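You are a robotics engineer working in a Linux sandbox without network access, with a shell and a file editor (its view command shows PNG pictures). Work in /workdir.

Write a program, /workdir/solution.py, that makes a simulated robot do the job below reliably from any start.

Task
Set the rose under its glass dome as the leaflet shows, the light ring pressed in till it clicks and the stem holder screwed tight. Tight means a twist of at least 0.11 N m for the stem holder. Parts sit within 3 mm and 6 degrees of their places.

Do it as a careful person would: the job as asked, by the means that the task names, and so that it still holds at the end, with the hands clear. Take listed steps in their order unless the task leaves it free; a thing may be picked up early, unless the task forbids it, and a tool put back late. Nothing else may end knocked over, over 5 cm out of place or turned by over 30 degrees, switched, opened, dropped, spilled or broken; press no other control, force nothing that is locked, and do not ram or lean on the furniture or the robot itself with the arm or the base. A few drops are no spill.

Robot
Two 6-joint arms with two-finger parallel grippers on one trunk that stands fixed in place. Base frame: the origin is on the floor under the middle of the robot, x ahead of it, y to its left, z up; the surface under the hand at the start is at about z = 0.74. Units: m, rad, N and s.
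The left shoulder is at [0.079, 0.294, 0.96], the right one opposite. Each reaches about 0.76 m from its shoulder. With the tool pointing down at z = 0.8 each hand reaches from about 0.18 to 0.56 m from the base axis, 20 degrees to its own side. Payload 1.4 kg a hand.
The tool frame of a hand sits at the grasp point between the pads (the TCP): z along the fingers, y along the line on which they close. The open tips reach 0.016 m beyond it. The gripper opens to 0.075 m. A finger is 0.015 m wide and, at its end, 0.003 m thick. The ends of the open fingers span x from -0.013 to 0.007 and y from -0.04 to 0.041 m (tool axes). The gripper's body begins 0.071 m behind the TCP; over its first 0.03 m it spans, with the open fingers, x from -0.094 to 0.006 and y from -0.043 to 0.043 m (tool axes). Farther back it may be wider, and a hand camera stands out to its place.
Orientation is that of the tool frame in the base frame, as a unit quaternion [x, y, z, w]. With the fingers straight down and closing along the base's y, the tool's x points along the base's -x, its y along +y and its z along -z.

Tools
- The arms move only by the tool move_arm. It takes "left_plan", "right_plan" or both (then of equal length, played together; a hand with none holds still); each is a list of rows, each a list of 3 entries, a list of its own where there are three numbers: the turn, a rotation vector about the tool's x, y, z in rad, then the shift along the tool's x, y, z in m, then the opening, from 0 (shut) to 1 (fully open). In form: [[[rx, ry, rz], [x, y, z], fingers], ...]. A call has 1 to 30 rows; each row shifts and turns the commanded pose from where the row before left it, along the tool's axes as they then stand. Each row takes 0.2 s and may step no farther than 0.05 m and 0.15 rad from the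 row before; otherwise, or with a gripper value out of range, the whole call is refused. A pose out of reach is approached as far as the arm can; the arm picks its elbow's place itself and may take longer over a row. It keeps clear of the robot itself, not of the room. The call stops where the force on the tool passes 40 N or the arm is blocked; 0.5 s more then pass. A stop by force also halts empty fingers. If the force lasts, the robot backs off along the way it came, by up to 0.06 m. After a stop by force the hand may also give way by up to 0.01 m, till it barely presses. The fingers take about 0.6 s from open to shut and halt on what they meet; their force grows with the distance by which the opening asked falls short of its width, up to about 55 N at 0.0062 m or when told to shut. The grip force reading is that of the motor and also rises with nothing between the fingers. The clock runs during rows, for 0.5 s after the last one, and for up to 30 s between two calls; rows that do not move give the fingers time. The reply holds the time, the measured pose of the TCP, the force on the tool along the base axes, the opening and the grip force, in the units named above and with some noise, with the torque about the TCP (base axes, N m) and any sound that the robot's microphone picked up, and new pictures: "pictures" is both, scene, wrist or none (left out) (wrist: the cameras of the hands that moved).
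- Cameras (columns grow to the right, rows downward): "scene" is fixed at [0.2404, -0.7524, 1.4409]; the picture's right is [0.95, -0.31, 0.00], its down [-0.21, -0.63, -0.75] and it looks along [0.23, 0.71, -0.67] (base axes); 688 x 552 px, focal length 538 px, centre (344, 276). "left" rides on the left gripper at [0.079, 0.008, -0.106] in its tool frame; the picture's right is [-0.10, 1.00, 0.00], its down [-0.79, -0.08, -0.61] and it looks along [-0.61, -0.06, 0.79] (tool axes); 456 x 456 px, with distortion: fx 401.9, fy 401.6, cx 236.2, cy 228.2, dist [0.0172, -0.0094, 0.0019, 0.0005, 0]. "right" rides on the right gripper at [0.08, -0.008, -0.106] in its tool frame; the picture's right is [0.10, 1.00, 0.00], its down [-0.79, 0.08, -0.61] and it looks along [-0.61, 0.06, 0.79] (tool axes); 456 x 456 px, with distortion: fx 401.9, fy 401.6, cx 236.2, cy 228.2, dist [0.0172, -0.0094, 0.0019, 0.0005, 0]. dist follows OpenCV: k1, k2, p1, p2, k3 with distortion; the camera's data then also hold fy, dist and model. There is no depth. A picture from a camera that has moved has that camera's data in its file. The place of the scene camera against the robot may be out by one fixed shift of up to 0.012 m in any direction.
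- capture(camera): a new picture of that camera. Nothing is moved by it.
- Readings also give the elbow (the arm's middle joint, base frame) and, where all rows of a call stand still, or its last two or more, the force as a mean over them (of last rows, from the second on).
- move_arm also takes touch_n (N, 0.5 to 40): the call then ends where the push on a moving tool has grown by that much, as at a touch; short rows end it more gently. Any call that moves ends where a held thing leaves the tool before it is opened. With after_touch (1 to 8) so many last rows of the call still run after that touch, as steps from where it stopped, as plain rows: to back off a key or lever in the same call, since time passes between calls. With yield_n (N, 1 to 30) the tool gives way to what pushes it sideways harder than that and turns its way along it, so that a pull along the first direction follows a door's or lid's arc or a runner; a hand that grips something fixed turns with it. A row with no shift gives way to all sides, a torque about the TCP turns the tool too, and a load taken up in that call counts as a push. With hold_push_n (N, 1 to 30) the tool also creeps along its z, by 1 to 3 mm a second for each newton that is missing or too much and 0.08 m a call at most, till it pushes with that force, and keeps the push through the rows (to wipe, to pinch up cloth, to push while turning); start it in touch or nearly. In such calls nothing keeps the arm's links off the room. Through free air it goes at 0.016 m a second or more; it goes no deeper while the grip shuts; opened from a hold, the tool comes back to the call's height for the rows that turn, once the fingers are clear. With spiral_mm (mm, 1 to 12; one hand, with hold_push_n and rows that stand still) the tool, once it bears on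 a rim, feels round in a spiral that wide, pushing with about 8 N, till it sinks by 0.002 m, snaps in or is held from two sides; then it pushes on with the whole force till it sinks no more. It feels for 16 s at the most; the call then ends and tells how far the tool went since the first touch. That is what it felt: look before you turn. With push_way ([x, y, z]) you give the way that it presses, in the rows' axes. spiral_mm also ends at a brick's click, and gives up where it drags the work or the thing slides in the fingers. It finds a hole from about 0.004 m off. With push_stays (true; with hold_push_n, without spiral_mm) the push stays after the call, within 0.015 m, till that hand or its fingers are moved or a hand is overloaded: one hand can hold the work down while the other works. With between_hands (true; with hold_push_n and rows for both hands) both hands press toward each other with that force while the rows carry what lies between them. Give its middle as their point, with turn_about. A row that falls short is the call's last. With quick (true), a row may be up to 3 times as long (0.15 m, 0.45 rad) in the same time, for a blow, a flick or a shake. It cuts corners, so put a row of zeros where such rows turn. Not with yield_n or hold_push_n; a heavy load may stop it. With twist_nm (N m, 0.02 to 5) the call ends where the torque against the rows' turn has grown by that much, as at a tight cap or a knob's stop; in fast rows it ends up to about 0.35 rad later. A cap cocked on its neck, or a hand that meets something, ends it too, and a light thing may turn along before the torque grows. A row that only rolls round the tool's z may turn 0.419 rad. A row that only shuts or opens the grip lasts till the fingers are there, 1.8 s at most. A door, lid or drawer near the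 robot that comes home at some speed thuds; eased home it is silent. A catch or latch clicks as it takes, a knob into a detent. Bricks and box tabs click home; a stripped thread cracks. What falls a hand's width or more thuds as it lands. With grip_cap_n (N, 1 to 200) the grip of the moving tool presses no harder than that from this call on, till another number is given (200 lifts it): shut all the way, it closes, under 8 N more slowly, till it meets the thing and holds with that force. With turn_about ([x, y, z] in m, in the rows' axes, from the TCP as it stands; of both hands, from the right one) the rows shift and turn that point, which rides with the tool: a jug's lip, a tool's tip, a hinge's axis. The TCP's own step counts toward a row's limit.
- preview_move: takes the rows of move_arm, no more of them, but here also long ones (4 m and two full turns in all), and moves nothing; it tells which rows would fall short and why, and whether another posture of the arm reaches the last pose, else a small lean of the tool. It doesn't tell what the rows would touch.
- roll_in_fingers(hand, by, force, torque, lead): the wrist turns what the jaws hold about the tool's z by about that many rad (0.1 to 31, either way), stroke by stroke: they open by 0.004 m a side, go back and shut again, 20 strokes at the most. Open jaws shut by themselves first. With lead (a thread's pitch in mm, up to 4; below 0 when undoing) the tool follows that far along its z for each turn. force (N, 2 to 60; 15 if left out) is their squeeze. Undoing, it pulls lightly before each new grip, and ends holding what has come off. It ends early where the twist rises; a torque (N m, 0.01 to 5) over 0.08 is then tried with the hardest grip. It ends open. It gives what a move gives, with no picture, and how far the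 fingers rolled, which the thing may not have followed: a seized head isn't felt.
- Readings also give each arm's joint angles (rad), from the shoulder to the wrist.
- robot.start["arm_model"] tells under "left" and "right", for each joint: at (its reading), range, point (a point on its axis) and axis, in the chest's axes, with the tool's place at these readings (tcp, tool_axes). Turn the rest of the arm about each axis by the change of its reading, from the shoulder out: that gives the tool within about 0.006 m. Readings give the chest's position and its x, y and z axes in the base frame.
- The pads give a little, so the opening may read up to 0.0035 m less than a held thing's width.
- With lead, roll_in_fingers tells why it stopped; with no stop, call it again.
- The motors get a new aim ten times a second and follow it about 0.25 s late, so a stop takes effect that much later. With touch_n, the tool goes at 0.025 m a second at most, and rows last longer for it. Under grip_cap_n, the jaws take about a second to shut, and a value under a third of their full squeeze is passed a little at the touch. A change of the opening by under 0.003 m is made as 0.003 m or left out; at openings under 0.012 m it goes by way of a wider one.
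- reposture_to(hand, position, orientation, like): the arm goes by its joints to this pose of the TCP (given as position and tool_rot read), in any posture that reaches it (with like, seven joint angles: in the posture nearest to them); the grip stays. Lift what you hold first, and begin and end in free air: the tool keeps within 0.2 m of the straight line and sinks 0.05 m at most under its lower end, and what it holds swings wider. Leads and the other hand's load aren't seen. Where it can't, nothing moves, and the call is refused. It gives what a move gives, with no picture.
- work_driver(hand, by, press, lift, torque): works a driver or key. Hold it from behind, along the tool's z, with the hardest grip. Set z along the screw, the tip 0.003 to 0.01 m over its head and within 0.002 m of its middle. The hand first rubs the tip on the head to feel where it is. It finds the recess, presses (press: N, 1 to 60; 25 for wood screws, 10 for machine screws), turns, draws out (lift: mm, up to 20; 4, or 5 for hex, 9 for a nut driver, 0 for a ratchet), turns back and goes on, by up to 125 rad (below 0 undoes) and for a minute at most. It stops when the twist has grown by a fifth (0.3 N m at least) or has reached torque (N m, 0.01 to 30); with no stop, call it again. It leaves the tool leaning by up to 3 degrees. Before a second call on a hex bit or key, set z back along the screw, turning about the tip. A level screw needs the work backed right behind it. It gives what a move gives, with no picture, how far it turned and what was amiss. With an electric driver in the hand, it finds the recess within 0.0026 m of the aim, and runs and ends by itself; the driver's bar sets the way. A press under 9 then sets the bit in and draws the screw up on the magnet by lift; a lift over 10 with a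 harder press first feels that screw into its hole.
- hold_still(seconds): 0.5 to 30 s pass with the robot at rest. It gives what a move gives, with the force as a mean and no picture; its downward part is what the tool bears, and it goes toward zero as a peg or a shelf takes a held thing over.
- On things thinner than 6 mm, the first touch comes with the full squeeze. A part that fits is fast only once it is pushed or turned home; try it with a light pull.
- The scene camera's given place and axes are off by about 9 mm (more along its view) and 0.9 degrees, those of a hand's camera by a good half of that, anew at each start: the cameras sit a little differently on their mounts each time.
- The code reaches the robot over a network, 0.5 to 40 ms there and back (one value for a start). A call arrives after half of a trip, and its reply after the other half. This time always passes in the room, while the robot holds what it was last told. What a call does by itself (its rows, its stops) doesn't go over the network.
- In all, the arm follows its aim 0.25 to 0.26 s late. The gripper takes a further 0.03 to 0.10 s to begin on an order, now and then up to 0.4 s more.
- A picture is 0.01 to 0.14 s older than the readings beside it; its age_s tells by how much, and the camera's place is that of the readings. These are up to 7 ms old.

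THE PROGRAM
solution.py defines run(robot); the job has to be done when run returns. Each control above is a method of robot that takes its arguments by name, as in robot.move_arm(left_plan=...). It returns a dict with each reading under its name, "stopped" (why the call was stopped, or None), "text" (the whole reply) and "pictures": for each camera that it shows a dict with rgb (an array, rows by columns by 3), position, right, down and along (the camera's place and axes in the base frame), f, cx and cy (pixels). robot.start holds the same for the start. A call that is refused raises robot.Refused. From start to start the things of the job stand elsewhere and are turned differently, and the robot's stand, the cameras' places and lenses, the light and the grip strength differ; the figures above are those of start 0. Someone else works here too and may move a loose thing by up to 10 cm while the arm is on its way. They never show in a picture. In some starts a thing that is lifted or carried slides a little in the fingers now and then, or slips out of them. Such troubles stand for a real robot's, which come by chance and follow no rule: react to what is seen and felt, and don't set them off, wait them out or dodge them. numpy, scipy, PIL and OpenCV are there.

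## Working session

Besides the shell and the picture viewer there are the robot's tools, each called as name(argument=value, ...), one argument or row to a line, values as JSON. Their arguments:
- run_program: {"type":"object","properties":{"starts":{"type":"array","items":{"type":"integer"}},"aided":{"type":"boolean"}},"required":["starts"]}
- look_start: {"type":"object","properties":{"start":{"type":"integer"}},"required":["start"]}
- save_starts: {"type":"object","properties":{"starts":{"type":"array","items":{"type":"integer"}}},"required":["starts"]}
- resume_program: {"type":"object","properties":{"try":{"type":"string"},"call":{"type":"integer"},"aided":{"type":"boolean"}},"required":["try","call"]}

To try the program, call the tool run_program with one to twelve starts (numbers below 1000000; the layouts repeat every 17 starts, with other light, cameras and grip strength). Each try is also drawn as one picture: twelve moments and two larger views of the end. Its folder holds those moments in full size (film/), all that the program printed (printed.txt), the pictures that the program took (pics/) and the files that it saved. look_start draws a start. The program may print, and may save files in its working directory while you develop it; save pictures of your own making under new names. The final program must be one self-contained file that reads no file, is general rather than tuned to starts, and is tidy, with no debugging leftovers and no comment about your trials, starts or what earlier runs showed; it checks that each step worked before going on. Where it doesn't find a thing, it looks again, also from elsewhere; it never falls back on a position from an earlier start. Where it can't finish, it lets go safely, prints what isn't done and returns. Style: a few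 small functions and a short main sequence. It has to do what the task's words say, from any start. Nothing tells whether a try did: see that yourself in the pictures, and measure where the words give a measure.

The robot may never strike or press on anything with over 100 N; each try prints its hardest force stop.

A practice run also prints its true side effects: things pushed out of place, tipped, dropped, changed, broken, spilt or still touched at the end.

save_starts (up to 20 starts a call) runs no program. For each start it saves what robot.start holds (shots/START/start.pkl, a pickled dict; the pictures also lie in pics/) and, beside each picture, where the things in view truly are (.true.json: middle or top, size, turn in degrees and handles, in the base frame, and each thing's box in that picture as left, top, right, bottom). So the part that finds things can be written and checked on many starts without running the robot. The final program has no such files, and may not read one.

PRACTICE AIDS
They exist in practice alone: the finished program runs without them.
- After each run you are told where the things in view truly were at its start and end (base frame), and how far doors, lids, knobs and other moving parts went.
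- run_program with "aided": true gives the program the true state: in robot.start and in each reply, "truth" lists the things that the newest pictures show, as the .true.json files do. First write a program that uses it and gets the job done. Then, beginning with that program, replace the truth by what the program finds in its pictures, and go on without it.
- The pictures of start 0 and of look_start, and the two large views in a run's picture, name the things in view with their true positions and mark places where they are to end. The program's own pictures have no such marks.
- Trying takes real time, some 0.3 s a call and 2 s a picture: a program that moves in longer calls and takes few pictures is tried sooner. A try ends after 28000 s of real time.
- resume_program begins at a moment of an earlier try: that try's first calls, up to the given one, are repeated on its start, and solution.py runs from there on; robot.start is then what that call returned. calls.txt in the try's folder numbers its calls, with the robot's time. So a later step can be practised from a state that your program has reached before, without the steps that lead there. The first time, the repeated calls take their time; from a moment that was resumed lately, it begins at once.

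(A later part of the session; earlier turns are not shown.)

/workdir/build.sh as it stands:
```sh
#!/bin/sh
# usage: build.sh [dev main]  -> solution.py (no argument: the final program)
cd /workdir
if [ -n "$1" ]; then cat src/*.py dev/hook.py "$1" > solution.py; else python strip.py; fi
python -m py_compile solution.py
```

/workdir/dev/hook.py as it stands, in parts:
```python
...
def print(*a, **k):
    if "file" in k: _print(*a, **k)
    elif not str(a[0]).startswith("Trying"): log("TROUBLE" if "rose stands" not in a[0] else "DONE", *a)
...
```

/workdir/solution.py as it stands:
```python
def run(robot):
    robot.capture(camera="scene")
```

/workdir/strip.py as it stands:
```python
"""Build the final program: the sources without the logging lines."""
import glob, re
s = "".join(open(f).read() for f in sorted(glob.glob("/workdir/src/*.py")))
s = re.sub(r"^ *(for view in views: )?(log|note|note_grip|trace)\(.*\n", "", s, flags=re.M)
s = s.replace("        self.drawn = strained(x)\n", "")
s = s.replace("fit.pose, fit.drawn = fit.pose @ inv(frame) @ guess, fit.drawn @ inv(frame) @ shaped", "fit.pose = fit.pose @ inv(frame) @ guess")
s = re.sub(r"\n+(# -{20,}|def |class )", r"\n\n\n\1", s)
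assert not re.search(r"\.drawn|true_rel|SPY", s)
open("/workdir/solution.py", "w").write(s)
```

```bash
cd /workdir; cp tmp/solution_dev_055.py solution.py; cat t; ./t 055_start98 755 810 | cut -c1-100; ./t 055_start98 820 836 | cut -c1-100;  ./t 055_start98 920 935 | cut -c1-100; grep -a '!!' runs/055_start98/log.txt | cut -c1-200
```

```text
#!/bin/sh
awk -v a=$2 -v b=$3 '$1>=a && $1<=b' /workdir/runs/$1/trace.txt | sed 's/[][]//g' | tr -s ' '
755 2.4 0.1 1. 8.8 0.2 0.1 -0.2 -0.3 0.1 -0.1
756 2.2 -0.6 1.6 5.5 0.4 0.5 -0.3 -0.9 0.9 0.5
757 1.4 -1.2 0.6 3.9 0.5 0.5 -0.3 -1.6 3.6 -0.1
758 1.0 -0.2 -0.1 2.4 0.5 0.5 -0.2 -1.8 2.3 -0.5
759 1.0 -0.1 -0.3 2.4 0.5 0.5 -0.2 -1.1 -0.1 0.5
760 1.0 0.4 -0.7 2. 0.4 0.4 -0.2 -0.8 1. 0.5
761 1.0 0.3 -0.5 1.2 0.4 0.4 -0.2 -0.2 1.1 1.2
762 1.0 -0.1 1.2 -1.1 0.5 0.5 -0. 0.7 -0.4 0.1
768 1.0 0.1 0.7 5.1 0.3 0.2 -0.2 0.1 -0.6 0.1
769 1.0 0.2 0.1 4.7 0.3 0.2 -0.2 -1.9 3.1 0.3
770 1.0 0.2 -0.1 4.3 0.3 0.2 -0.2 0. -0.4 0.9
771 1.0 -0.1 0. 3.7 0.4 0.4 -0.2 -2.3 0.8 0.6
772 1.0 -0.5 -0.7 2.8 0.3 0.4 -0.2 0. 0.5 0.4
773 1.0 -0.1 -0.2 1.6 0.3 0.4 -0.2 -0.1 0.6 0.6
774 1.0 0.5 -0.1 0.7 0.4 0.3 -0.1 0.5 0.8 1.4
775 1.0 -0. -0.2 -0.7 0.5 0.2 -0.2 -1.6 1.7 1.3
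792 3.0 0.7 -0.4 12.4 0.1 -0.4 -0.1 -1.9 -0.1 0.3
793 3.0 1. -0.8 11.6 -0. -0.5 -0.1 1.2 -1.5 0.2
794 2.9 0.8 -0.7 9.5 -0. -0.6 -0.1 -0.5 0.1 1.1
795 2.4 0.1 0.5 7.1 -0. -0.6 -0.1 0.3 0.1 2.4
796 1.8 0.5 -0.1 5.7 -0.1 -0.7 -0.2 0.9 -0.8 0.4
797 1.4 0.4 0.3 3.6 -0.3 -0.7 -0.1 0.5 -0.4 0.5
798 1.0 0.2 -0.4 2.8 -0.3 -0.7 -0.2 0.2 -0.5 0.9
799 1.0 -1. 0.5 1.5 -0.1 -0.6 -0.2 -0.7 0.1 0.5
800 1.0 -0.3 0.7 0. -0.1 -0.7 -0.2 -2.3 0.9 1.5
825 3.0 -0.8 0.8 17.8 0.4 0.2 0.3 -0.4 -0.7 0.6
826 3.0 -0.2 0.5 15.4 0.5 0.2 0.2 -1.3 -0.6 0.3
827 3.0 -0.3 0.1 12.7 0.5 0.2 0.2 -1.3 0.7 1.4
828 3.0 0.5 -0.1 10. 0.3 0.2 0.2 -0.9 -0.8 -0.2
829 2.5 0.7 -0.3 7.4 0.3 0.2 0.2 -0.8 0.9 1.3
830 1.9 1.3 -0.2 6.1 0.4 0. 0.4 -1.1 0.4 0. 
831 1.5 0.4 -0.6 4. 0.3 0. 0.4 -0.1 0.1 1.1
832 1.0 0.3 0.4 2.6 0.3 0.2 0.2 -2.3 -0.3 0.5
833 1.0 -1.1 0.9 0.9 0.4 0.4 0.2 0.9 -0.9 1.1
834 0.3 -0.8 0.6 0. 0.5 0.2 0.2 1.3 -0.2 1.3
923 3.0 0.1 -0.3 19. 0.1 -0. -0.4 0.2 -0.3 -0.6
924 3.0 0.8 0.6 17.1 0.1 -0.2 -0.2 0.1 0.9 0.8
925 3.0 1.1 0.6 14.8 0.2 -0.3 -0.2 0.5 -0.1 1. 
926 3.0 0.8 0.7 12.2 0.2 -0.3 -0.2 0.8 0.2 1. 
927 3.0 0.4 0.5 8.4 0.2 -0.3 -0.2 -0.1 -0.4 2.1
928 2.1 -0. 0.2 5.8 0.2 -0.3 -0.2 0.4 -0.2 0. 
929 1.5 0.4 0.3 5.3 0.2 -0.3 -0.2 -0.3 -0.2 1. 
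930 1.3 -0.1 0. 3.3 0.2 -0.3 -0.2 -0.2 -0.2 1.1
931 1.0 -0.1 -0.3 2. 0.2 -0.2 -0.2 -0.5 -0.9 0.6
932 1.0 0.1 0. 1.2 0.2 -0.3 -0.2 -0.7 -0.5 0.8
933 1.0 -0.5 -0.3 0.3 0.2 -0.3 -0.2 -0.4 -1. 0.4
[110 220s] !! move_arm stopped in row 4 (right hand): the held thing left the tool; the commanded pose is now the measured one {} []
[267 388s] !! move_arm None {'heard': 'snap'} []
[738 1014s] !! move_arm stopped in row 2 (left hand): the held thing left the tool; the commanded pose is now the measured one {} []
[779 1056s] !! move_arm stopped in row 1 (left hand): the held thing left the tool; the commanded pose is now the measured one {} []
[835 1136s] !! move_arm stopped in row 4 (left hand): the held thing left the tool; the commanded pose is now the measured one {} []
```

```bash
cd /workdir; ls runs | grep -E "^05[1-5]" | tr '\n' ' '; ./t 055_start98 865 1003 | cut -c1-90 | awk 'NR%2==0'
```

```text
051_start53 051_start55 051_start56 051_start58 051_start59 051_start60 051_start61 051_start62 051_start63 051_start64 051_start66 051_start67 052_start68 052_start69 052_start70 052_start71 052_start72 052_start73 052_start74 052_start78 052_start79 052_start81 052_start82 052_start83 053_start68 053_start70 053_start72 053_start74 053_start79 053_start82 054_start81 055_start101 055_start85 055_start87 055_start88 055_start90 055_start92 055_start93 055_start94 055_start95 055_start96 055_start97 055_start98 866 1.0 0.3 -0.4 5.2 -0.5 0. 0.1 -0.5 1.1 0.1
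868 1.0 -0.4 0.5 1.5 -0.3 0.1 0.1 0.6 -0.4 0.2
870 1.0 -0.6 0.3 0.3 -0.4 0. 0.1 0.3 -0.4 0.7
880 1.0 1.5 1.4 0.4 -0.2 -0.3 0.5 0.2 0.2 1.2
888 1.6 0. 0.3 16.1 0.4 -0.1 -0.4 1.7 -0.2 0. 
890 1.9 -0.6 0.5 14.4 0.4 -0. -0.4 -0.5 0.5 -0.1
892 2.0 -0.1 0.6 11.4 0.5 -0. -0.2 -0.4 0. 0.8
894 2.0 -0.9 0.7 7.7 0.3 -0. -0.4 2. -0.6 0.5
896 1.6 -0.4 1.2 4.6 0.4 -0. -0.3 0.6 0.8 0.9
898 1.0 -0.5 0.8 2.4 0.4 -0. -0.3 -1.7 0.3 1. 
900 1.0 -0.5 0.5 0.2 0.4 -0. -0.3 -0.3 0.7 1.2
924 3.0 0.8 0.6 17.1 0.1 -0.2 -0.2 0.1 0.9 0.8
926 3.0 0.8 0.7 12.2 0.2 -0.3 -0.2 0.8 0.2 1. 
928 2.1 -0. 0.2 5.8 0.2 -0.3 -0.2 0.4 -0.2 0. 
930 1.3 -0.1 0. 3.3 0.2 -0.3 -0.2 -0.2 -0.2 1.1
932 1.0 0.1 0. 1.2 0.2 -0.3 -0.2 -0.7 -0.5 0.8
956 3.0 -1.4 -0.6 6.5 -0.5 0.7 0.5 0. -1.9 1. 
958 1.5 0.1 -1. 3.7 -0.6 0.8 0.1 -1.4 0.2 0.9
960 1.1 0.4 0.8 2.8 -0.7 0.8 0.3 -1.5 -1.5 0. 
962 1.0 1.6 1.2 1.2 -0.6 0.8 0.2 -1.6 0.1 1. 
964 0.3 1.7 1.2 1.3 -0.5 0.7 0.3 0.8 0.2 0.5
966 0.3 0.3 0.3 -0.7 -0.4 0.6 0.2 -0.2 -0.5 0.8
969 1.0 0.5 0.5 4.1 -0.4 0.5 0.3 -0.1 -0.9 1. 
971 1.0 1.3 -0.3 1.2 -0.5 0.8 0.1 -1.5 -1.1 0.7
973 1.0 1. 0.1 0.8 -0.4 0.6 0.2 -0.1 0.3 0.5
975 1.3 0.9 0.6 4. -0.4 0.6 0.2 -0.3 0.4 1.6
977 1.0 1. -0. 2.4 -0.4 0.6 0.2 -0.5 -0.5 0.6
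979 1.0 0.8 0.4 1. -0.4 0.6 0.2 -0.1 -0.5 1.7
992 2.0 0.1 -0.5 10.8 -0.4 0.1 -0.4 -1.3 -0.9 0. 
994 1.7 -0.7 -1.2 4.3 -1. 0.6 -0.4 0.2 -0.7 0.6
996 1.0 -0.6 -1.6 2.4 -0.9 0.6 -0.5 -0.7 -0.6 1.9
998 1.0 -0.1 -0.6 2.1 -0.8 0.3 -0.4 -0.3 -0.5 1.7
1000 1.0 0.3 -0.6 2. -0.5 0.1 -0.5 1.3 -0.7 2.9
1002 1.0 0.4 -0.1 1.8 -0.3 -0.2 -0.6 -0.4 0. 2.8
```

```bash
cd /workdir; cat > solution.py <<'E'
def run(robot):
    robot.capture(camera="scene")
E
```

```text
(no output)
```

resume_program(
  try="055_start98",
  call=912,
  aided=true,
)

```text
start 98: the program ran to its end; ended at 1212 s after 1 calls; force stops 0; side effects: none; picture: runs/057_start98/film.png
truly, at the start (base frame, m): marble plinth middle [0.448, -0.035, 0.767], turned 101.0 degrees; moss cushion middle [0.499, 0.115, 0.752], turned -108.0 degrees; leaf sprig middle [0.423, 0.153, 0.747], turned -68.0 degrees; rose head middle [0.301, -0.143, 0.761], turned -179.0 degrees; glass dome middle [0.469, -0.286, 0.822], turned -156.0 degrees; name plate middle [0.297, -0.285, 0.765], turned -101.0 degrees; light ring middle [0.327, 0.194, 0.746], turned -44.0 degrees; stem holder middle [0.311, 0.014, 0.751], turned 54.0 degrees; rose block middle [0.35, -0.195, 0.755], turned -90.0 degrees; plate block middle [0.297, -0.285, 0.75], turned -101.0 degrees
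truly, at the end (base frame, m): marble plinth middle [0.405, -0.043, 0.767], turned 171.0 degrees; moss cushion middle [0.405, -0.043, 0.776], turned -151.0 degrees; leaf sprig middle [0.405, -0.043, 0.806], turned -10.0 degrees; rose head middle [0.301, -0.143, 0.761], turned -179.0 degrees; glass dome middle [0.469, -0.286, 0.822], turned -156.0 degrees; name plate middle [0.297, -0.285, 0.765], turned -101.0 degrees; light ring middle [0.405, -0.043, 0.771], turned -88.0 degrees; stem holder middle [0.405, -0.043, 0.805], turned -89.0 degrees; plate block middle [0.297, -0.285, 0.75], turned -101.0 degrees; rose block middle [0.35, -0.195, 0.755], turned -90.0 degrees; onion head middle [0.455, -0.5, 0.77], turned -90.0 degrees; copper boiler middle [0.34, -0.545, 0.786], turned -90.0 degrees; leaflet middle [0.708, -0.248, 0.873], turned -103.0 degrees; petal column middle [0.45, -0.6, 0.768], turned -90.0 degrees; stove sleeve middle [0.32, -0.665, 0.762], turned -90.0 degrees
```

```bash
cd /workdir; cp tmp/solution_dev_055.py solution.py
```

```text
(no output)
```

```bash
cd /workdir; cat > solution.py <<'E'
def run(robot):
    r = robot.hold_still(seconds=0.5); print(r["right_gripper_width"], r["right_gripper_force"])
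E
```

```text
(no output)
```

resume_program(
  try="055_start98",
  call=936,
  aided=true,
)

```text
start 98: the program ran to its end; ended at 1239 s after 1 calls; force stops 0; side effects: dome rose is still touched; picture: runs/058_start98/film.png
truly, at the start (base frame, m): marble plinth middle [0.448, -0.035, 0.767], turned 101.0 degrees; moss cushion middle [0.499, 0.115, 0.752], turned -108.0 degrees; leaf sprig middle [0.423, 0.153, 0.747], turned -68.0 degrees; rose head middle [0.301, -0.143, 0.761], turned -179.0 degrees; glass dome middle [0.469, -0.286, 0.822], turned -156.0 degrees; name plate middle [0.297, -0.285, 0.765], turned -101.0 degrees; light ring middle [0.327, 0.194, 0.746], turned -44.0 degrees; stem holder middle [0.311, 0.014, 0.751], turned 54.0 degrees; rose block middle [0.35, -0.195, 0.755], turned -90.0 degrees; plate block middle [0.297, -0.285, 0.75], turned -101.0 degrees
truly, at the end (base frame, m): marble plinth middle [0.405, -0.043, 0.767], turned 171.0 degrees; moss cushion middle [0.405, -0.043, 0.776], turned -151.0 degrees; leaf sprig middle [0.405, -0.043, 0.806], turned -10.0 degrees; rose head middle [0.301, -0.145, 0.789], turned -179.0 degrees; glass dome middle [0.469, -0.286, 0.822], turned -156.0 degrees; light ring middle [0.405, -0.043, 0.771], turned -88.0 degrees; stem holder middle [0.405, -0.043, 0.805], turned -89.0 degrees; rose block middle [0.35, -0.195, 0.755], turned -90.0 degrees; onion head middle [0.455, -0.5, 0.77], turned -90.0 degrees; leaflet middle [0.708, -0.248, 0.873], turned -103.0 degrees; copper boiler middle [0.34, -0.545, 0.786], turned -90.0 degrees
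0.0378 3.0
```

resume_program(
  try="055_start98",
  call=1002,
  aided=true,
)

```text
start 98: the program ran to its end; ended at 1322 s after 1 calls; force stops 0; side effects: dome rose is still touched; picture: runs/059_start98/film.png
truly, at the start (base frame, m): marble plinth middle [0.448, -0.035, 0.767], turned 101.0 degrees; moss cushion middle [0.499, 0.115, 0.752], turned -108.0 degrees; leaf sprig middle [0.423, 0.153, 0.747], turned -68.0 degrees; rose head middle [0.301, -0.143, 0.761], turned -179.0 degrees; glass dome middle [0.469, -0.286, 0.822], turned -156.0 degrees; name plate middle [0.297, -0.285, 0.765], turned -101.0 degrees; light ring middle [0.327, 0.194, 0.746], turned -44.0 degrees; stem holder middle [0.311, 0.014, 0.751], turned 54.0 degrees; rose block middle [0.35, -0.195, 0.755], turned -90.0 degrees; plate block middle [0.297, -0.285, 0.75], turned -101.0 degrees
truly, at the end (base frame, m): marble plinth middle [0.405, -0.043, 0.767], turned 171.0 degrees; leaf sprig middle [0.405, -0.043, 0.806], turned -10.0 degrees; rose head middle [0.404, -0.044, 0.844], turned 114.0 degrees; glass dome middle [0.469, -0.286, 0.822], turned -156.0 degrees; stem holder middle [0.405, -0.043, 0.805], turned -89.0 degrees; rose block middle [0.35, -0.195, 0.755], turned -90.0 degrees; leaflet middle [0.708, -0.248, 0.873], turned -103.0 degrees; ribbon reel middle [0.83, 0.155, 0.754], turned -90.0 degrees
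0.0378 2.9
```

resume_program(
  try="055_start98",
  call=1155,
  aided=true,
)

```text
start 98: the program ran to its end; ended at 1505 s after 1 calls; force stops 0; side effects: none; picture: runs/060_start98/film.png
truly, at the start (base frame, m): marble plinth middle [0.448, -0.035, 0.767], turned 101.0 degrees; moss cushion middle [0.499, 0.115, 0.752], turned -108.0 degrees; leaf sprig middle [0.423, 0.153, 0.747], turned -68.0 degrees; rose head middle [0.301, -0.143, 0.761], turned -179.0 degrees; glass dome middle [0.469, -0.286, 0.822], turned -156.0 degrees; name plate middle [0.297, -0.285, 0.765], turned -101.0 degrees; light ring middle [0.327, 0.194, 0.746], turned -44.0 degrees; stem holder middle [0.311, 0.014, 0.751], turned 54.0 degrees; rose block middle [0.35, -0.195, 0.755], turned -90.0 degrees; plate block middle [0.297, -0.285, 0.75], turned -101.0 degrees
truly, at the end (base frame, m): marble plinth middle [0.405, -0.043, 0.767], turned 171.0 degrees; moss cushion middle [0.405, -0.043, 0.776], turned -151.0 degrees; leaf sprig middle [0.405, -0.043, 0.806], turned -10.0 degrees; rose head middle [0.404, -0.043, 0.844], turned 114.0 degrees; glass dome middle [0.463, -0.288, 0.822], turned -157.0 degrees; name plate middle [0.297, -0.285, 0.765], turned -101.0 degrees; light ring middle [0.405, -0.043, 0.771], turned -88.0 degrees; stem holder middle [0.405, -0.043, 0.805], turned -89.0 degrees; rose block middle [0.35, -0.195, 0.755], turned -90.0 degrees; plate block middle [0.297, -0.285, 0.75], turned -101.0 degrees; leaflet middle [0.708, -0.248, 0.873], turned -103.0 degrees
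0.0501 0.0
```

```bash
cd /workdir; ./t 055_start98 1000 1150 | cut -c1-90 | awk '$1>1050 && NR%2==0'
```

```text
1055 3.0 0.2 0.1 87.4 -0.1 -0. -0.1 0.8 1.5 -2.4
1057 3.0 0.5 1.3 82.9 0.1 -0.2 -0. 0.3 0.9 -2.3
1059 3.0 0.5 1.1 76.8 -0.2 -0. 0. 1. 1.5 -3. 
1061 3.0 -0.1 0.8 69.2 -0.2 0.1 0. 2. 1.8 -2.9
1063 3.0 -0.1 0.4 63.2 -0.2 0.1 0. 2.1 0.8 -2.8
1065 3.0 -0.7 0.9 56.8 -0.2 0.1 0. 2.3 1.7 -2.5
1067 3.0 0.5 1.1 51.9 -0.1 -0.1 0. 1.2 0.9 -3.5
1069 3.0 -1. 0.6 45.1 -0.2 -0. 0. 1.8 1.8 -3.2
1071 3.0 -0.9 0.6 39.2 -0.2 -0. 0. 2.2 1.3 -2.9
1073 3.0 -0.7 -0.4 33.2 -0.2 0.1 -0.1 2. 0.7 -2.5
1075 3.0 1.1 0.3 30. 0.1 -0.3 -0.1 1. -0.4 -2.4
1077 3.0 -0.7 0.8 23. 0.1 -0.2 -0. 0.9 0.7 -2.7
1079 3.0 -1.6 -0.3 15.8 -0.1 -0.1 0. -0.3 0.9 -3.1
1081 3.0 0.2 0.4 12.6 0.2 -0.4 -0.1 0.4 0. -2.7
1083 2.0 -0.3 -0.2 7. 0.2 -0.4 -0.1 1. -0.2 -2.7
1085 1.2 -1.1 -0.8 3.5 0.1 -0.3 -0.1 0.2 -0.9 -2.6
1087 1.0 -0.8 -0.3 1.7 0.1 -0.3 -0.1 -0.5 0.1 -2.7
1089 1.0 0.2 -0.5 0.1 0.1 -0.3 -0.1 -0.3 0.4 -2.7
1104 3.0 -1.1 0.2 41.4 0.2 -0.2 0.2 1.6 0.9 -1.1
1106 3.0 -0.3 -0.9 37.9 0.4 -0.3 0.2 -0.1 0.7 -2.6
1108 3.0 -1.3 -0.5 32.5 0.4 -0.3 0.2 0.3 0.1 -2.8
1110 3.0 -0.1 -0.5 26.3 0.4 -0.3 0.1 0.4 -0.4 -2.3
1112 3.0 -1.3 -1.6 19.7 0.3 -0.1 0. 0.6 1.2 -2.6
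1114 3.0 -0.5 -1.1 14.1 0.3 -0.3 0. -0.4 0.3 -2.4
1116 2.7 0.3 -1.2 8.4 0.4 -0.2 -0.1 -1. 0.5 -2. 
1118 1.5 -0.8 -1.5 4.4 0.3 -0.3 0. -0.3 -0.3 -2. 
1120 1.0 -0.1 -1.3 2.3 0.4 -0.4 -0.1 0.7 0.1 -1.7
1122 1.0 -1.2 -0.3 0.4 0.5 -0.4 0.1 -0.9 0.6 -3.1
1132 1.2 -1.8 -0.9 2.7 0.2 -0.4 0.3 0.4 0.6 -2.2
1134 1.0 -0.8 -0.1 1.1 0.3 -0.5 0.3 -0.2 -0.4 -2.3
1137 1.1 -0.9 -0.5 11.1 0.3 -0.6 0.2 0.6 -0.4 -2. 
1139 1.0 -1.8 -0.9 8.3 0.2 -0.5 0.3 0.1 -0.2 -2.6
1141 1.0 -0.7 -0.8 7.3 0.3 -0.6 0.2 -0.4 0.5 -1.2
1143 1.0 -1.6 -0.8 4.5 0.2 -0.5 0.3 1.2 -0.5 -1.5
1145 1.0 -1.4 -1.1 3.8 0.3 -0.6 0.2 -0.6 0.1 -2.1
1147 1.0 -1. -0.7 1.2 0.2 -0.5 0.3 -0.4 -1. -1.7
```

```bash
cd /workdir; ./s 051_start53 160; grep -a "grip\|plan " runs/051_start53/log.txt | sed 's/array//g; s/np.float64//g; s/[][(),'"'"']//g' | tr -s ' ' | cut -c1-100 | tail -32; for d in runs/05[0-5]*; do grep -a "grip plate" $d/log.txt | awk -v d=$d '{printf "%s w%s F%s; ", (NR==1?d:""), $6, $8} END {print ""}'; done | grep -v '^$' | tail -52
```

```text
== 051_start53
174 294s FORCED ring 95.9 -42.7 71.1
176 302s AGAIN forced drop ring
420 607s FORCED holder 327.7 -61.4 22.1
422 611s AGAIN forced drop holder
1140 1488s AGAIN out of the right arms reach
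1153 1520s AGAIN right hand: the arm was blocked
1160 1540s AGAIN out of the right arms reach
1171 1564s AGAIN right hand: the force on the tool passed its limit at 51 N the readings are from after the stop
1176 1582s AGAIN right hand: the arm was blocked
1182 1601s AGAIN out of the right arms reach
1321 1770s AGAIN right hand: the force on the tool passed its limit at 43 N the readings are from after the stop
1396 1860s AGAIN right hand: the held thing left the tool
1399 1864s TROUBLE Giving up: the plate could not be put in its place
1403 1877s TROUBLE Not done: plate
1404 1877s END ring=-00 y253 t0 z24-37 moss=-11 y238 t0 z24-48 holder=-00 y55 t0 z48-82 sprig=-10 y355 t0 z59-74 rose=-2-3 y236 t6 z60-149 dome=-10 y200 t0 z21-
416 591s plan holder left 14 125.0 0.29 0.21 False
434 638s plan holder left 7 70.0 0.3 0.03 False
456 670s grip holder w 13.1 F 29.8 off -3.9 0. -2.1 -0.1 -1.5 -0.6
458 672s plan holder left 7 70.0 0.3 0.03 False
482 706s plan holder right 0 0.0 0.45 -0.09 True
509 746s grip holder w 13.1 F 29.1 off 1.5 0. -0.3 -0.2 0.1 -0.3
512 749s plan holder right 0 0.0 0.45 -0.09 True
754 1052s plan sprig right 10 15.0 0.45 -0.08 True
778 1079s grip sprig w 19.8 F 1.5 off 0.3 0. -0.9 0.1 0.7 -0.5
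780 1081s plan sprig right 10 15.0 0.45 -0.08 True
860 1158s plan rose right 4 70.0 0.45 -0.08 True
880 1183s grip rose w 35.4 F 3.3 off 1. 0. -0.3 -0.1 0. 0.2
881 1184s plan rose right 4 70.0 0.45 -0.08 True
963 1283s plan dome right 3 50.0 0.45 -0.08 True
983 1305s grip dome w 21.1 F 50.0 off 0.1 0. 0.3 0. -0.2 0.1
987 1309s plan dome right 3 50.0 0.45 -0.08 True
1101 1430s plan plate right 2 47.0 0.5 -0.05 True
1126 1466s grip plate w 1.8 F 49.8 off 0.6 0. 0.6 -0. 0.2 -0.1
1135 1473s plan plate right 2 47.0 0.5 -0.05 True
1144 1493s plan plate right 2 47.0 0.5 -0.05 True
1155 1523s plan plate right 2 47.0 0.5 -0.05 True
1166 1546s plan plate right 2 47.0 0.5 -0.05 True
1178 1585s plan plate right 2 47.0 0.5 -0.05 True
1183 1602s plan plate right 2 47.0 0.5 -0.05 True
1275 1694s plan plate right 2 47.0 0.5 -0.05 True
1295 1714s grip plate w 1.8 F 49.8 off -0.4 -0. -0.6 -0.1 0.1 0.4
1303 1720s plan plate right 2 47.0 0.5 -0.05 True
1310 1738s plan plate right 2 47.0 0.5 -0.05 True
1316 1750s plan plate right 2 47.0 0.5 -0.05 True
1361 1817s plan plate right 2 47.0 0.5 -0.05 True
1382 1837s grip plate w 1.6 F 49.4 off -0.3 0. -0.5 0.3 0.4 0.2
1392 1844s plan plate right 2 47.0 0.5 -0.05 True
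runs/050_start34 w39.2 F13.0; 
runs/050_start35 w39.1 F14.2; 
runs/050_start37 w39.4 F10.0; 
runs/050_start38 w39.1 F12.8; 
runs/050_start40 w39.2 F12.8; 
runs/050_start41 w39.3 F14.4; 
runs/050_start43 w39.4 F10.2; 
runs/050_start47 w2.4 F18.4; 
runs/050_start48 w39.3 F10.6; 
runs/051_start53 w1.8 F49.8;  w1.8 F49.8;  w1.6 F49.4; 
runs/051_start55 w1.9 F52.9;  w39.4 F13.8; 
runs/051_start58 w39.2 F14.4;  w39.2 F14.5; 
runs/051_start59 w39.2 F12.1; 
runs/051_start60 w39.3 F13.2; 
runs/051_start62 w1.9 F57.0; 
runs/051_start64 w1.9 F60.5; 
runs/051_start67 w39.2 F13.2;  w39.2 F9.6;  w39.6 F14.5; 
runs/052_start68 w39.6 F14.8; 
runs/052_start69 w39.2 F15.2; 
runs/052_start70 w39.2 F13.0;  w39.4 F12.5; 
runs/052_start71 w39.4 F10.0; 
runs/052_start72 w39.2 F14.0; 
runs/052_start73 w39.1 F13.7; 
runs/052_start74 w39.2 F12.1; 
runs/052_start78 w39.2 F14.2;  w39.2 F14.5;  w39.2 F12.3; 
runs/052_start79 w39.3 F14.5;  w39.3 F14.0; 
runs/052_start81 w39.2 F15.2;  w39.2 F15.5; 
runs/052_start83 w39.2 F13.6; 
runs/055_start101 w39.1 F14.3; 
runs/055_start85 w39.4 F13.8; 
runs/055_start87 w39.2 F13.0;  w39.2 F12.6; 
runs/055_start88 w39.1 F14.1; 
runs/055_start90 w39.1 F14.6; 
runs/055_start92 w39.1 F14.2; 
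runs/055_start93 w39.3 F12.5; 
runs/055_start94 w39.3 F14.5; 
runs/055_start95 w39.2 F14.2;  w39.2 F13.9;  w26.4 F14.2;  w39.4 F14.0; 
runs/055_start96 w39.3 F14.1;  w0.0 F44.0;  w39.3 F12.9;  w39.3 F13.2; 
runs/055_start97 w39.1 F13.4; 
runs/055_start98 w39.3 F15.2;  w39.3 F13.2; 
```

```bash
cd /workdir; for d in runs/049* runs/05[0-5]*; do echo -n "$(basename $d) "; grep -a "grip \(moss\|rose\|sprig\)" $d/log.txt | awk '{printf "%s %s/%s  ", substr($4,1,2), $6, $8} END {print ""}' | cut -c1-150; done
```

```text
049_start10 mo 36.0/5.8  sp 19.7/1.0  ro 34.0/4.0  ro 37.1/3.1  
049_start11 mo 36.7/6.5  
049_start12 mo 36.9/6.6  sp 19.8/1.2  ro 35.0/5.6  
049_start13 mo 37.0/7.4  mo 36.7/7.6  sp 19.8/2.1  ro 36.5/3.1  ro 34.1/6.1  ro 34.2/5.9  
049_start14 mo 36.5/3.4  sp 19.6/1.2  ro 37.1/4.1  
049_start15 mo 36.7/5.8  sp 20.0/1.2  ro 35.4/4.3  ro 34.6/4.9  
049_start16 mo 36.5/6.5  sp 20.1/1.1  sp 19.8/1.1  sp 20.1/1.0  ro 34.2/6.1  
049_start22 mo 36.9/6.9  sp 19.6/2.1  ro 33.8/6.6  
049_start23 mo 36.3/7.8  
049_start7 mo 35.9/7.1  sp 19.8/1.6  sp 20.2/11.6  ro 35.0/6.7  
049_start8 
049_start9 mo 36.7/6.5  sp 19.9/1.7  ro 34.7/4.6  
050_start34 mo 35.6/6.8  sp 20.0/2.0  sp 20.0/0.1  sp 20.0/0.6  ro 34.8/5.2  
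050_start35 mo 36.6/7.9  sp 20.1/1.2  ro 35.0/5.6  ro 34.4/5.4  
050_start36 mo 36.0/5.9  sp 19.4/1.7  ro 35.3/4.1  ro 32.4/3.6  ro 32.4/4.2  ro 32.4/3.3  ro 33.5/5.8  
050_start37 mo 35.8/5.7  sp 19.6/1.3  ro 34.9/5.4  
050_start38 mo 36.9/7.0  sp 19.5/0.9  ro 35.3/6.8  
050_start40 mo 36.7/5.3  sp 19.8/0.9  ro 35.6/5.3  ro 35.3/4.8  
050_start41 mo 36.9/6.7  sp 19.5/1.3  ro 35.1/6.6  
050_start42 
050_start43 mo 35.8/6.1  sp 20.3/0.6  ro 34.7/5.0  
050_start45 
050_start47 mo 37.1/6.9  sp 19.7/1.3  ro 36.0/3.5  
050_start48 mo 36.9/6.2  sp 19.9/1.1  ro 35.2/4.5  
051_start53 mo 37.0/5.3  sp 19.8/1.5  ro 35.4/3.3  
051_start55 mo 36.0/6.2  sp 19.9/1.6  sp 19.9/1.5  ro 35.3/5.4  
051_start56 
051_start58 mo 36.8/6.7  sp 20.0/1.7  ro 34.8/6.5  
051_start59 mo 36.3/6.4  sp 20.0/1.1  sp 20.0/1.5  sp 20.7/10.4  ro 35.2/6.4  
051_start60 mo 37.2/3.1  sp 19.6/1.6  sp 20.5/0.8  ro 33.4/6.1  
051_start61 mo 36.3/7.4  sp 20.0/0.8  sp 20.0/2.0  sp 20.0/3.4  sp 20.4/0.8  sp 20.4/1.3  
051_start62 mo 36.7/6.8  mo 36.9/7.3  sp 19.8/2.1  ro 34.3/4.7  ro 33.4/6.5  ro 33.8/7.3  
051_start63 mo 36.6/7.1  
051_start64 mo 36.2/8.5  mo 36.8/7.2  sp 19.8/1.2  ro 34.6/6.4  
051_start66 
051_start67 mo 36.7/6.4  sp 19.8/1.1  sp 19.8/1.8  ro 34.6/5.5  
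052_start68 mo 36.0/5.4  sp 19.5/2.4  sp 19.8/2.0  ro 35.3/4.8  
052_start69 mo 36.7/7.6  sp 19.8/2.5  ro 35.6/3.9  ro 34.3/4.2  
052_start70 mo 36.8/5.8  sp 19.8/1.5  ro 34.4/4.1  ro 35.4/3.5  
052_start71 mo 35.7/6.4  sp 19.4/1.6  ro 35.2/6.7  
052_start72 mo 36.9/6.2  sp 20.4/1.3  sp 19.2/6.4  ro 34.7/5.9  
052_start73 mo 36.8/6.4  sp 19.6/1.5  ro 36.8/3.7  
052_start74 mo 36.7/5.3  sp 19.6/0.1  ro 35.0/4.9  ro 34.7/4.6  
052_start78 mo 36.7/7.0  sp 19.9/1.5  ro 35.0/6.1  
052_start79 mo 36.5/8.0  sp 19.3/0.9  ro 34.7/5.1  ro 34.2/4.9  
052_start81 mo 36.7/7.3  sp 19.7/1.5  ro 34.6/7.0  
052_start82 mo 36.5/3.7  sp 19.8/1.6  ro 35.1/6.4  
052_start83 mo 36.5/6.0  sp 19.8/1.8  ro 34.6/4.2  ro 34.4/4.3  ro 34.2/6.6  
053_start68 
053_start70 
053_start72 
053_start74 
053_start79 
053_start82 
054_start81 
055_start101 mo 36.3/6.5  sp 19.8/1.1  sp 20.2/12.2  ro 34.5/6.4  
055_start85 mo 35.9/5.5  sp 19.9/1.4  sp 19.9/1.3  ro 34.3/4.6  
055_start87 mo 36.3/6.7  sp 20.0/1.3  ro 36.6/3.1  ro 35.2/4.4  
055_start88 mo 36.8/7.3  sp 19.7/2.0  ro 34.5/5.2  
055_start90 mo 36.9/6.8  sp 20.5/1.3  ro 36.9/4.3  
055_start92 mo 36.0/5.9  sp 20.1/2.1  ro 34.7/5.1  
055_start93 mo 35.9/7.2  sp 19.5/0.4  ro 35.4/6.1  
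055_start94 mo 36.9/6.3  sp 19.5/0.9  ro 34.2/4.9  
055_start95 mo 36.5/6.9  sp 19.8/1.3  ro 37.2/3.0  
055_start96 mo 36.7/6.0  sp 19.7/2.1  sp 20.1/0.9  ro 34.7/6.9  ro 35.0/4.5  
055_start97 mo 36.9/7.0  sp 19.8/1.5  ro 35.3/5.6  
055_start98 mo 36.9/6.4  sp 19.8/1.7  sp 20.1/0.5  ro 37.8/3.1  
```

```bash
cd /workdir; for d in runs/049* runs/05[0-5]*; do grep -a "grip dome" $d/log.txt | awk -v d=$(basename $d) '{printf "%s %s ", (NR==1?d:""), $8} END {if (NR) printf "|"}' ; done | fold -w 200; echo; ls runs/060_start98 runs/060_start98/film; ls runs/055_start98/film
```

```text
049_start10 56.8 |049_start12 54.5 |049_start14 56.1 |049_start15 51.2 |049_start16 52.5 |049_start22 57.0 |049_start7 56.2 |049_start9 54.7 |050_start34 54.8 |050_start35 60.0  60.1 |050_start37 57.0
 |050_start38 52.1 |050_start40 50.6 |050_start41 56.3 |050_start43 55.1 |050_start47 60.2 |050_start48 55.9 |051_start53 50.0 |051_start55 52.8 |051_start58 55.9 |051_start59 49.9 |051_start60 55.2  
55.2 |051_start62 57.6 |051_start64 60.3 |051_start67 52.9 |052_start68 55.1 |052_start69 59.6  59.7 |052_start70 49.8 |052_start71 57.1 |052_start72 53.4 |052_start73 56.9 |052_start74 50.3 |052_star
t78 56.8 |052_start79 57.9 |052_start81 60.4 |052_start82 56.1 |052_start83 51.3  51.0  51.2 |053_start68 55.2  55.1  55.1 |053_start70 49.7  50.2  49.6 |053_start72 53.2  53.3  53.1  53.5  52.9 |053_
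start74 50.2  50.3  50.1  50.2 |053_start79 57.3 |053_start82 56.1  56.2  56.0  55.9 |055_start101 52.6 |055_start85 54.8 |055_start87 49.7 |055_start88 56.5 |055_start90 57.1 |055_start92 56.2 |055_s
tart93 50.0 |055_start94 55.2 |055_start95 56.8 |055_start96 56.8 |055_start97 53.4 |055_start98 60.2 |
runs/060_start98:
calls.txt
film
film.png
printed.txt
solution.py

runs/060_start98/film:
00_1320s.png
01_1320s.png
02_1394s.png
03_1394s.png
04_1394s.png
05_1394s.png
06_1468s.png
07_1468s.png
08_1468s.png
09_1468s.png
10_1505s.png
11_1505s.png
00_0s.png
01_55s.png
02_110s.png
03_170s.png
04_271s.png
05_423s.png
06_645s.png
07_837s.png
08_1032s.png
09_1207s.png
10_1490s.png
11_1691s.png
```

View /workdir/runs/055_start98/film.png

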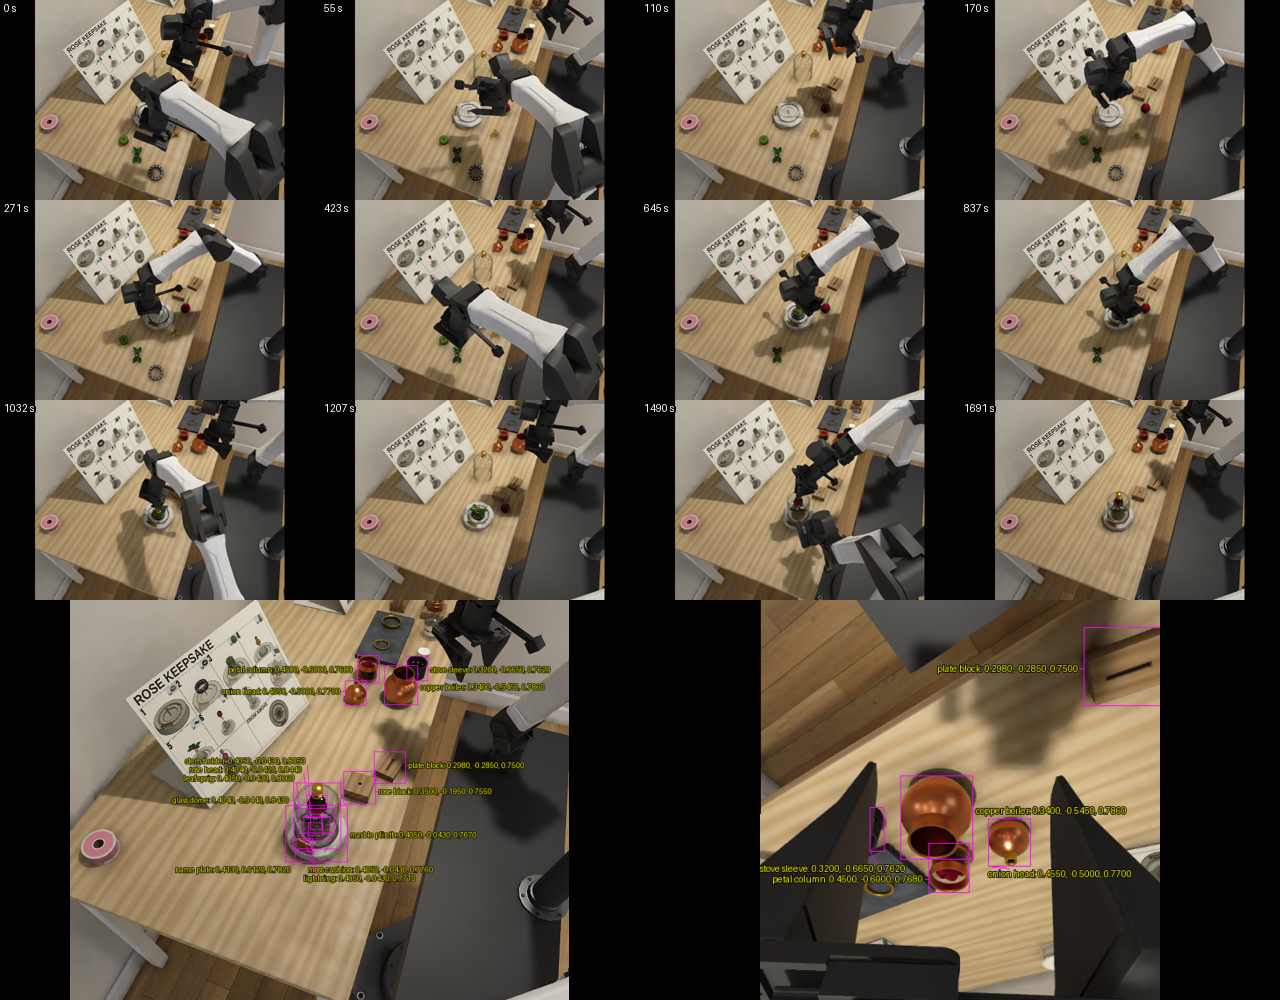

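```bash
cd /workdir; cat > solution.py <<'E'
def run(robot):
    r = robot.hold_still(seconds=0.5); print(r["right_gripper_width"], r["right_gripper_force"])
    r = robot.move_arm(right_plan=[[[0,0,0],[0,0,0],0.0]]*8, grip_cap_n=25); print(r["right_gripper_width"], r["right_gripper_force"])
E
```

```text
(no output)
```

resume_program(
  try="055_start98",
  call=1184,
  aided=true,
)

```text
start 98: the program ran to its end; ended at 1548 s after 2 calls; force stops 0; side effects: dome plate is still touched; picture: runs/061_start98/film.png
truly, at the start (base frame, m): marble plinth middle [0.448, -0.035, 0.767], turned 101.0 degrees; moss cushion middle [0.499, 0.115, 0.752], turned -108.0 degrees; leaf sprig middle [0.423, 0.153, 0.747], turned -68.0 degrees; rose head middle [0.301, -0.143, 0.761], turned -179.0 degrees; glass dome middle [0.469, -0.286, 0.822], turned -156.0 degrees; name plate middle [0.297, -0.285, 0.765], turned -101.0 degrees; light ring middle [0.327, 0.194, 0.746], turned -44.0 degrees; stem holder middle [0.311, 0.014, 0.751], turned 54.0 degrees; rose block middle [0.35, -0.195, 0.755], turned -90.0 degrees; plate block middle [0.297, -0.285, 0.75], turned -101.0 degrees
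truly, at the end (base frame, m): marble plinth middle [0.405, -0.043, 0.767], turned 171.0 degrees; moss cushion middle [0.405, -0.043, 0.776], turned -151.0 degrees; leaf sprig middle [0.405, -0.043, 0.806], turned -10.0 degrees; rose head middle [0.404, -0.043, 0.844], turned 114.0 degrees; glass dome middle [0.463, -0.288, 0.822], turned -157.0 degrees; name plate middle [0.299, -0.285, 0.766], turned -100.0 degrees; light ring middle [0.405, -0.043, 0.771], turned -88.0 degrees; stem holder middle [0.405, -0.043, 0.805], turned -89.0 degrees; plate block middle [0.298, -0.286, 0.75], turned -100.0 degrees; rose block middle [0.35, -0.195, 0.755], turned -90.0 degrees; copper boiler middle [0.34, -0.545, 0.786], turned -90.0 degrees; onion head middle [0.455, -0.5, 0.77], turned -90.0 degrees; petal column middle [0.45, -0.6, 0.768], turned -90.0 degrees; stove sleeve middle [0.32, -0.665, 0.762], turned -90.0 degrees; leaflet middle [0.708, -0.248, 0.873], turned -103.0 degrees
0.0396 15.8
0.0393 23.0
```

```bash
cd /workdir; cat > solution.py <<'E'
def run(robot):
    for k in range(3):
        r = robot.move_arm(right_plan=[[[0,0,0],[0,0,0],0.0]]*8, grip_cap_n=8); print(r["right_gripper_width"], r["right_gripper_force"])
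E
```

```text
(no output)
```

resume_program(
  try="055_start98",
  call=936,
  aided=true,
)

```text
start 98: the program ran to its end; ended at 1245 s after 3 calls; force stops 0; side effects: dome rose is still touched; picture: runs/062_start98/film.png
truly, at the start (base frame, m): marble plinth middle [0.448, -0.035, 0.767], turned 101.0 degrees; moss cushion middle [0.499, 0.115, 0.752], turned -108.0 degrees; leaf sprig middle [0.423, 0.153, 0.747], turned -68.0 degrees; rose head middle [0.301, -0.143, 0.761], turned -179.0 degrees; glass dome middle [0.469, -0.286, 0.822], turned -156.0 degrees; name plate middle [0.297, -0.285, 0.765], turned -101.0 degrees; light ring middle [0.327, 0.194, 0.746], turned -44.0 degrees; stem holder middle [0.311, 0.014, 0.751], turned 54.0 degrees; rose block middle [0.35, -0.195, 0.755], turned -90.0 degrees; plate block middle [0.297, -0.285, 0.75], turned -101.0 degrees
truly, at the end (base frame, m): marble plinth middle [0.405, -0.043, 0.767], turned 171.0 degrees; moss cushion middle [0.405, -0.043, 0.776], turned -151.0 degrees; leaf sprig middle [0.405, -0.043, 0.806], turned -10.0 degrees; rose head middle [0.3, -0.144, 0.788], turned -179.0 degrees; glass dome middle [0.469, -0.286, 0.822], turned -156.0 degrees; light ring middle [0.405, -0.043, 0.771], turned -88.0 degrees; stem holder middle [0.405, -0.043, 0.805], turned -89.0 degrees; rose block middle [0.35, -0.195, 0.755], turned -90.0 degrees; onion head middle [0.455, -0.5, 0.77], turned -90.0 degrees; leaflet middle [0.708, -0.248, 0.873], turned -103.0 degrees; copper boiler middle [0.34, -0.545, 0.786], turned -90.0 degrees
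0.0336 8.7
0.0336 8.9
0.0336 9.6
```

```bash
cd /workdir; sed -i 's/cap_n=8/cap_n=12/' solution.py
```

```text
(no output)
```

resume_program(
  try="055_start98",
  call=936,
  aided=true,
)

```text
start 98: the program ran to its end; ended at 1245 s after 3 calls; force stops 0; side effects: dome rose is still touched; picture: runs/063_start98/film.png
truly, at the start (base frame, m): marble plinth middle [0.448, -0.035, 0.767], turned 101.0 degrees; moss cushion middle [0.499, 0.115, 0.752], turned -108.0 degrees; leaf sprig middle [0.423, 0.153, 0.747], turned -68.0 degrees; rose head middle [0.301, -0.143, 0.761], turned -179.0 degrees; glass dome middle [0.469, -0.286, 0.822], turned -156.0 degrees; name plate middle [0.297, -0.285, 0.765], turned -101.0 degrees; light ring middle [0.327, 0.194, 0.746], turned -44.0 degrees; stem holder middle [0.311, 0.014, 0.751], turned 54.0 degrees; rose block middle [0.35, -0.195, 0.755], turned -90.0 degrees; plate block middle [0.297, -0.285, 0.75], turned -101.0 degrees
truly, at the end (base frame, m): marble plinth middle [0.405, -0.043, 0.767], turned 171.0 degrees; moss cushion middle [0.405, -0.043, 0.776], turned -151.0 degrees; leaf sprig middle [0.405, -0.043, 0.806], turned -10.0 degrees; rose head middle [0.3, -0.144, 0.789], turned -179.0 degrees; glass dome middle [0.469, -0.286, 0.822], turned -156.0 degrees; light ring middle [0.405, -0.043, 0.771], turned -88.0 degrees; stem holder middle [0.405, -0.043, 0.805], turned -89.0 degrees; rose block middle [0.35, -0.195, 0.755], turned -90.0 degrees; onion head middle [0.455, -0.5, 0.77], turned -90.0 degrees; leaflet middle [0.708, -0.248, 0.873], turned -103.0 degrees; copper boiler middle [0.34, -0.545, 0.786], turned -90.0 degrees
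0.0345 7.3
0.0345 7.5
0.0345 8.2
```

```bash
cd /workdir; sed -i 's/cap_n=12/cap_n=20/' solution.py
```

```text
(no output)
```

resume_program(
  try="055_start98",
  call=936,
  aided=true,
)

```text
start 98: the program ran to its end; ended at 1245 s after 3 calls; force stops 0; side effects: dome rose broken; dome rose is still touched; picture: runs/064_start98/film.png
truly, at the start (base frame, m): marble plinth middle [0.448, -0.035, 0.767], turned 101.0 degrees; moss cushion middle [0.499, 0.115, 0.752], turned -108.0 degrees; leaf sprig middle [0.423, 0.153, 0.747], turned -68.0 degrees; rose head middle [0.301, -0.143, 0.761], turned -179.0 degrees; glass dome middle [0.469, -0.286, 0.822], turned -156.0 degrees; name plate middle [0.297, -0.285, 0.765], turned -101.0 degrees; light ring middle [0.327, 0.194, 0.746], turned -44.0 degrees; stem holder middle [0.311, 0.014, 0.751], turned 54.0 degrees; rose block middle [0.35, -0.195, 0.755], turned -90.0 degrees; plate block middle [0.297, -0.285, 0.75], turned -101.0 degrees
truly, at the end (base frame, m): marble plinth middle [0.405, -0.043, 0.767], turned 171.0 degrees; moss cushion middle [0.405, -0.043, 0.776], turned -151.0 degrees; leaf sprig middle [0.405, -0.043, 0.806], turned -10.0 degrees; rose head middle [0.3, -0.144, 0.79], turned -179.0 degrees; glass dome middle [0.469, -0.286, 0.822], turned -156.0 degrees; light ring middle [0.405, -0.043, 0.771], turned -88.0 degrees; stem holder middle [0.405, -0.043, 0.805], turned -89.0 degrees; rose block middle [0.35, -0.195, 0.755], turned -90.0 degrees; onion head middle [0.455, -0.5, 0.77], turned -90.0 degrees; leaflet middle [0.708, -0.248, 0.873], turned -103.0 degrees; copper boiler middle [0.34, -0.545, 0.786], turned -90.0 degrees
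0.0285 14.4
0.0267 16.4
0.0267 15.2
```

```bash
cd /workdir; ./build.sh; wc solution.py; grep -n "log(\|note(\"\|trace(\|true_rel\|pickle\|open(\"" solution.py | head; cp solution.py tmp/final_065.py
```

```text
 2010 12395 97768 solution.py
168:    level = np.log(rgb + 8)
```

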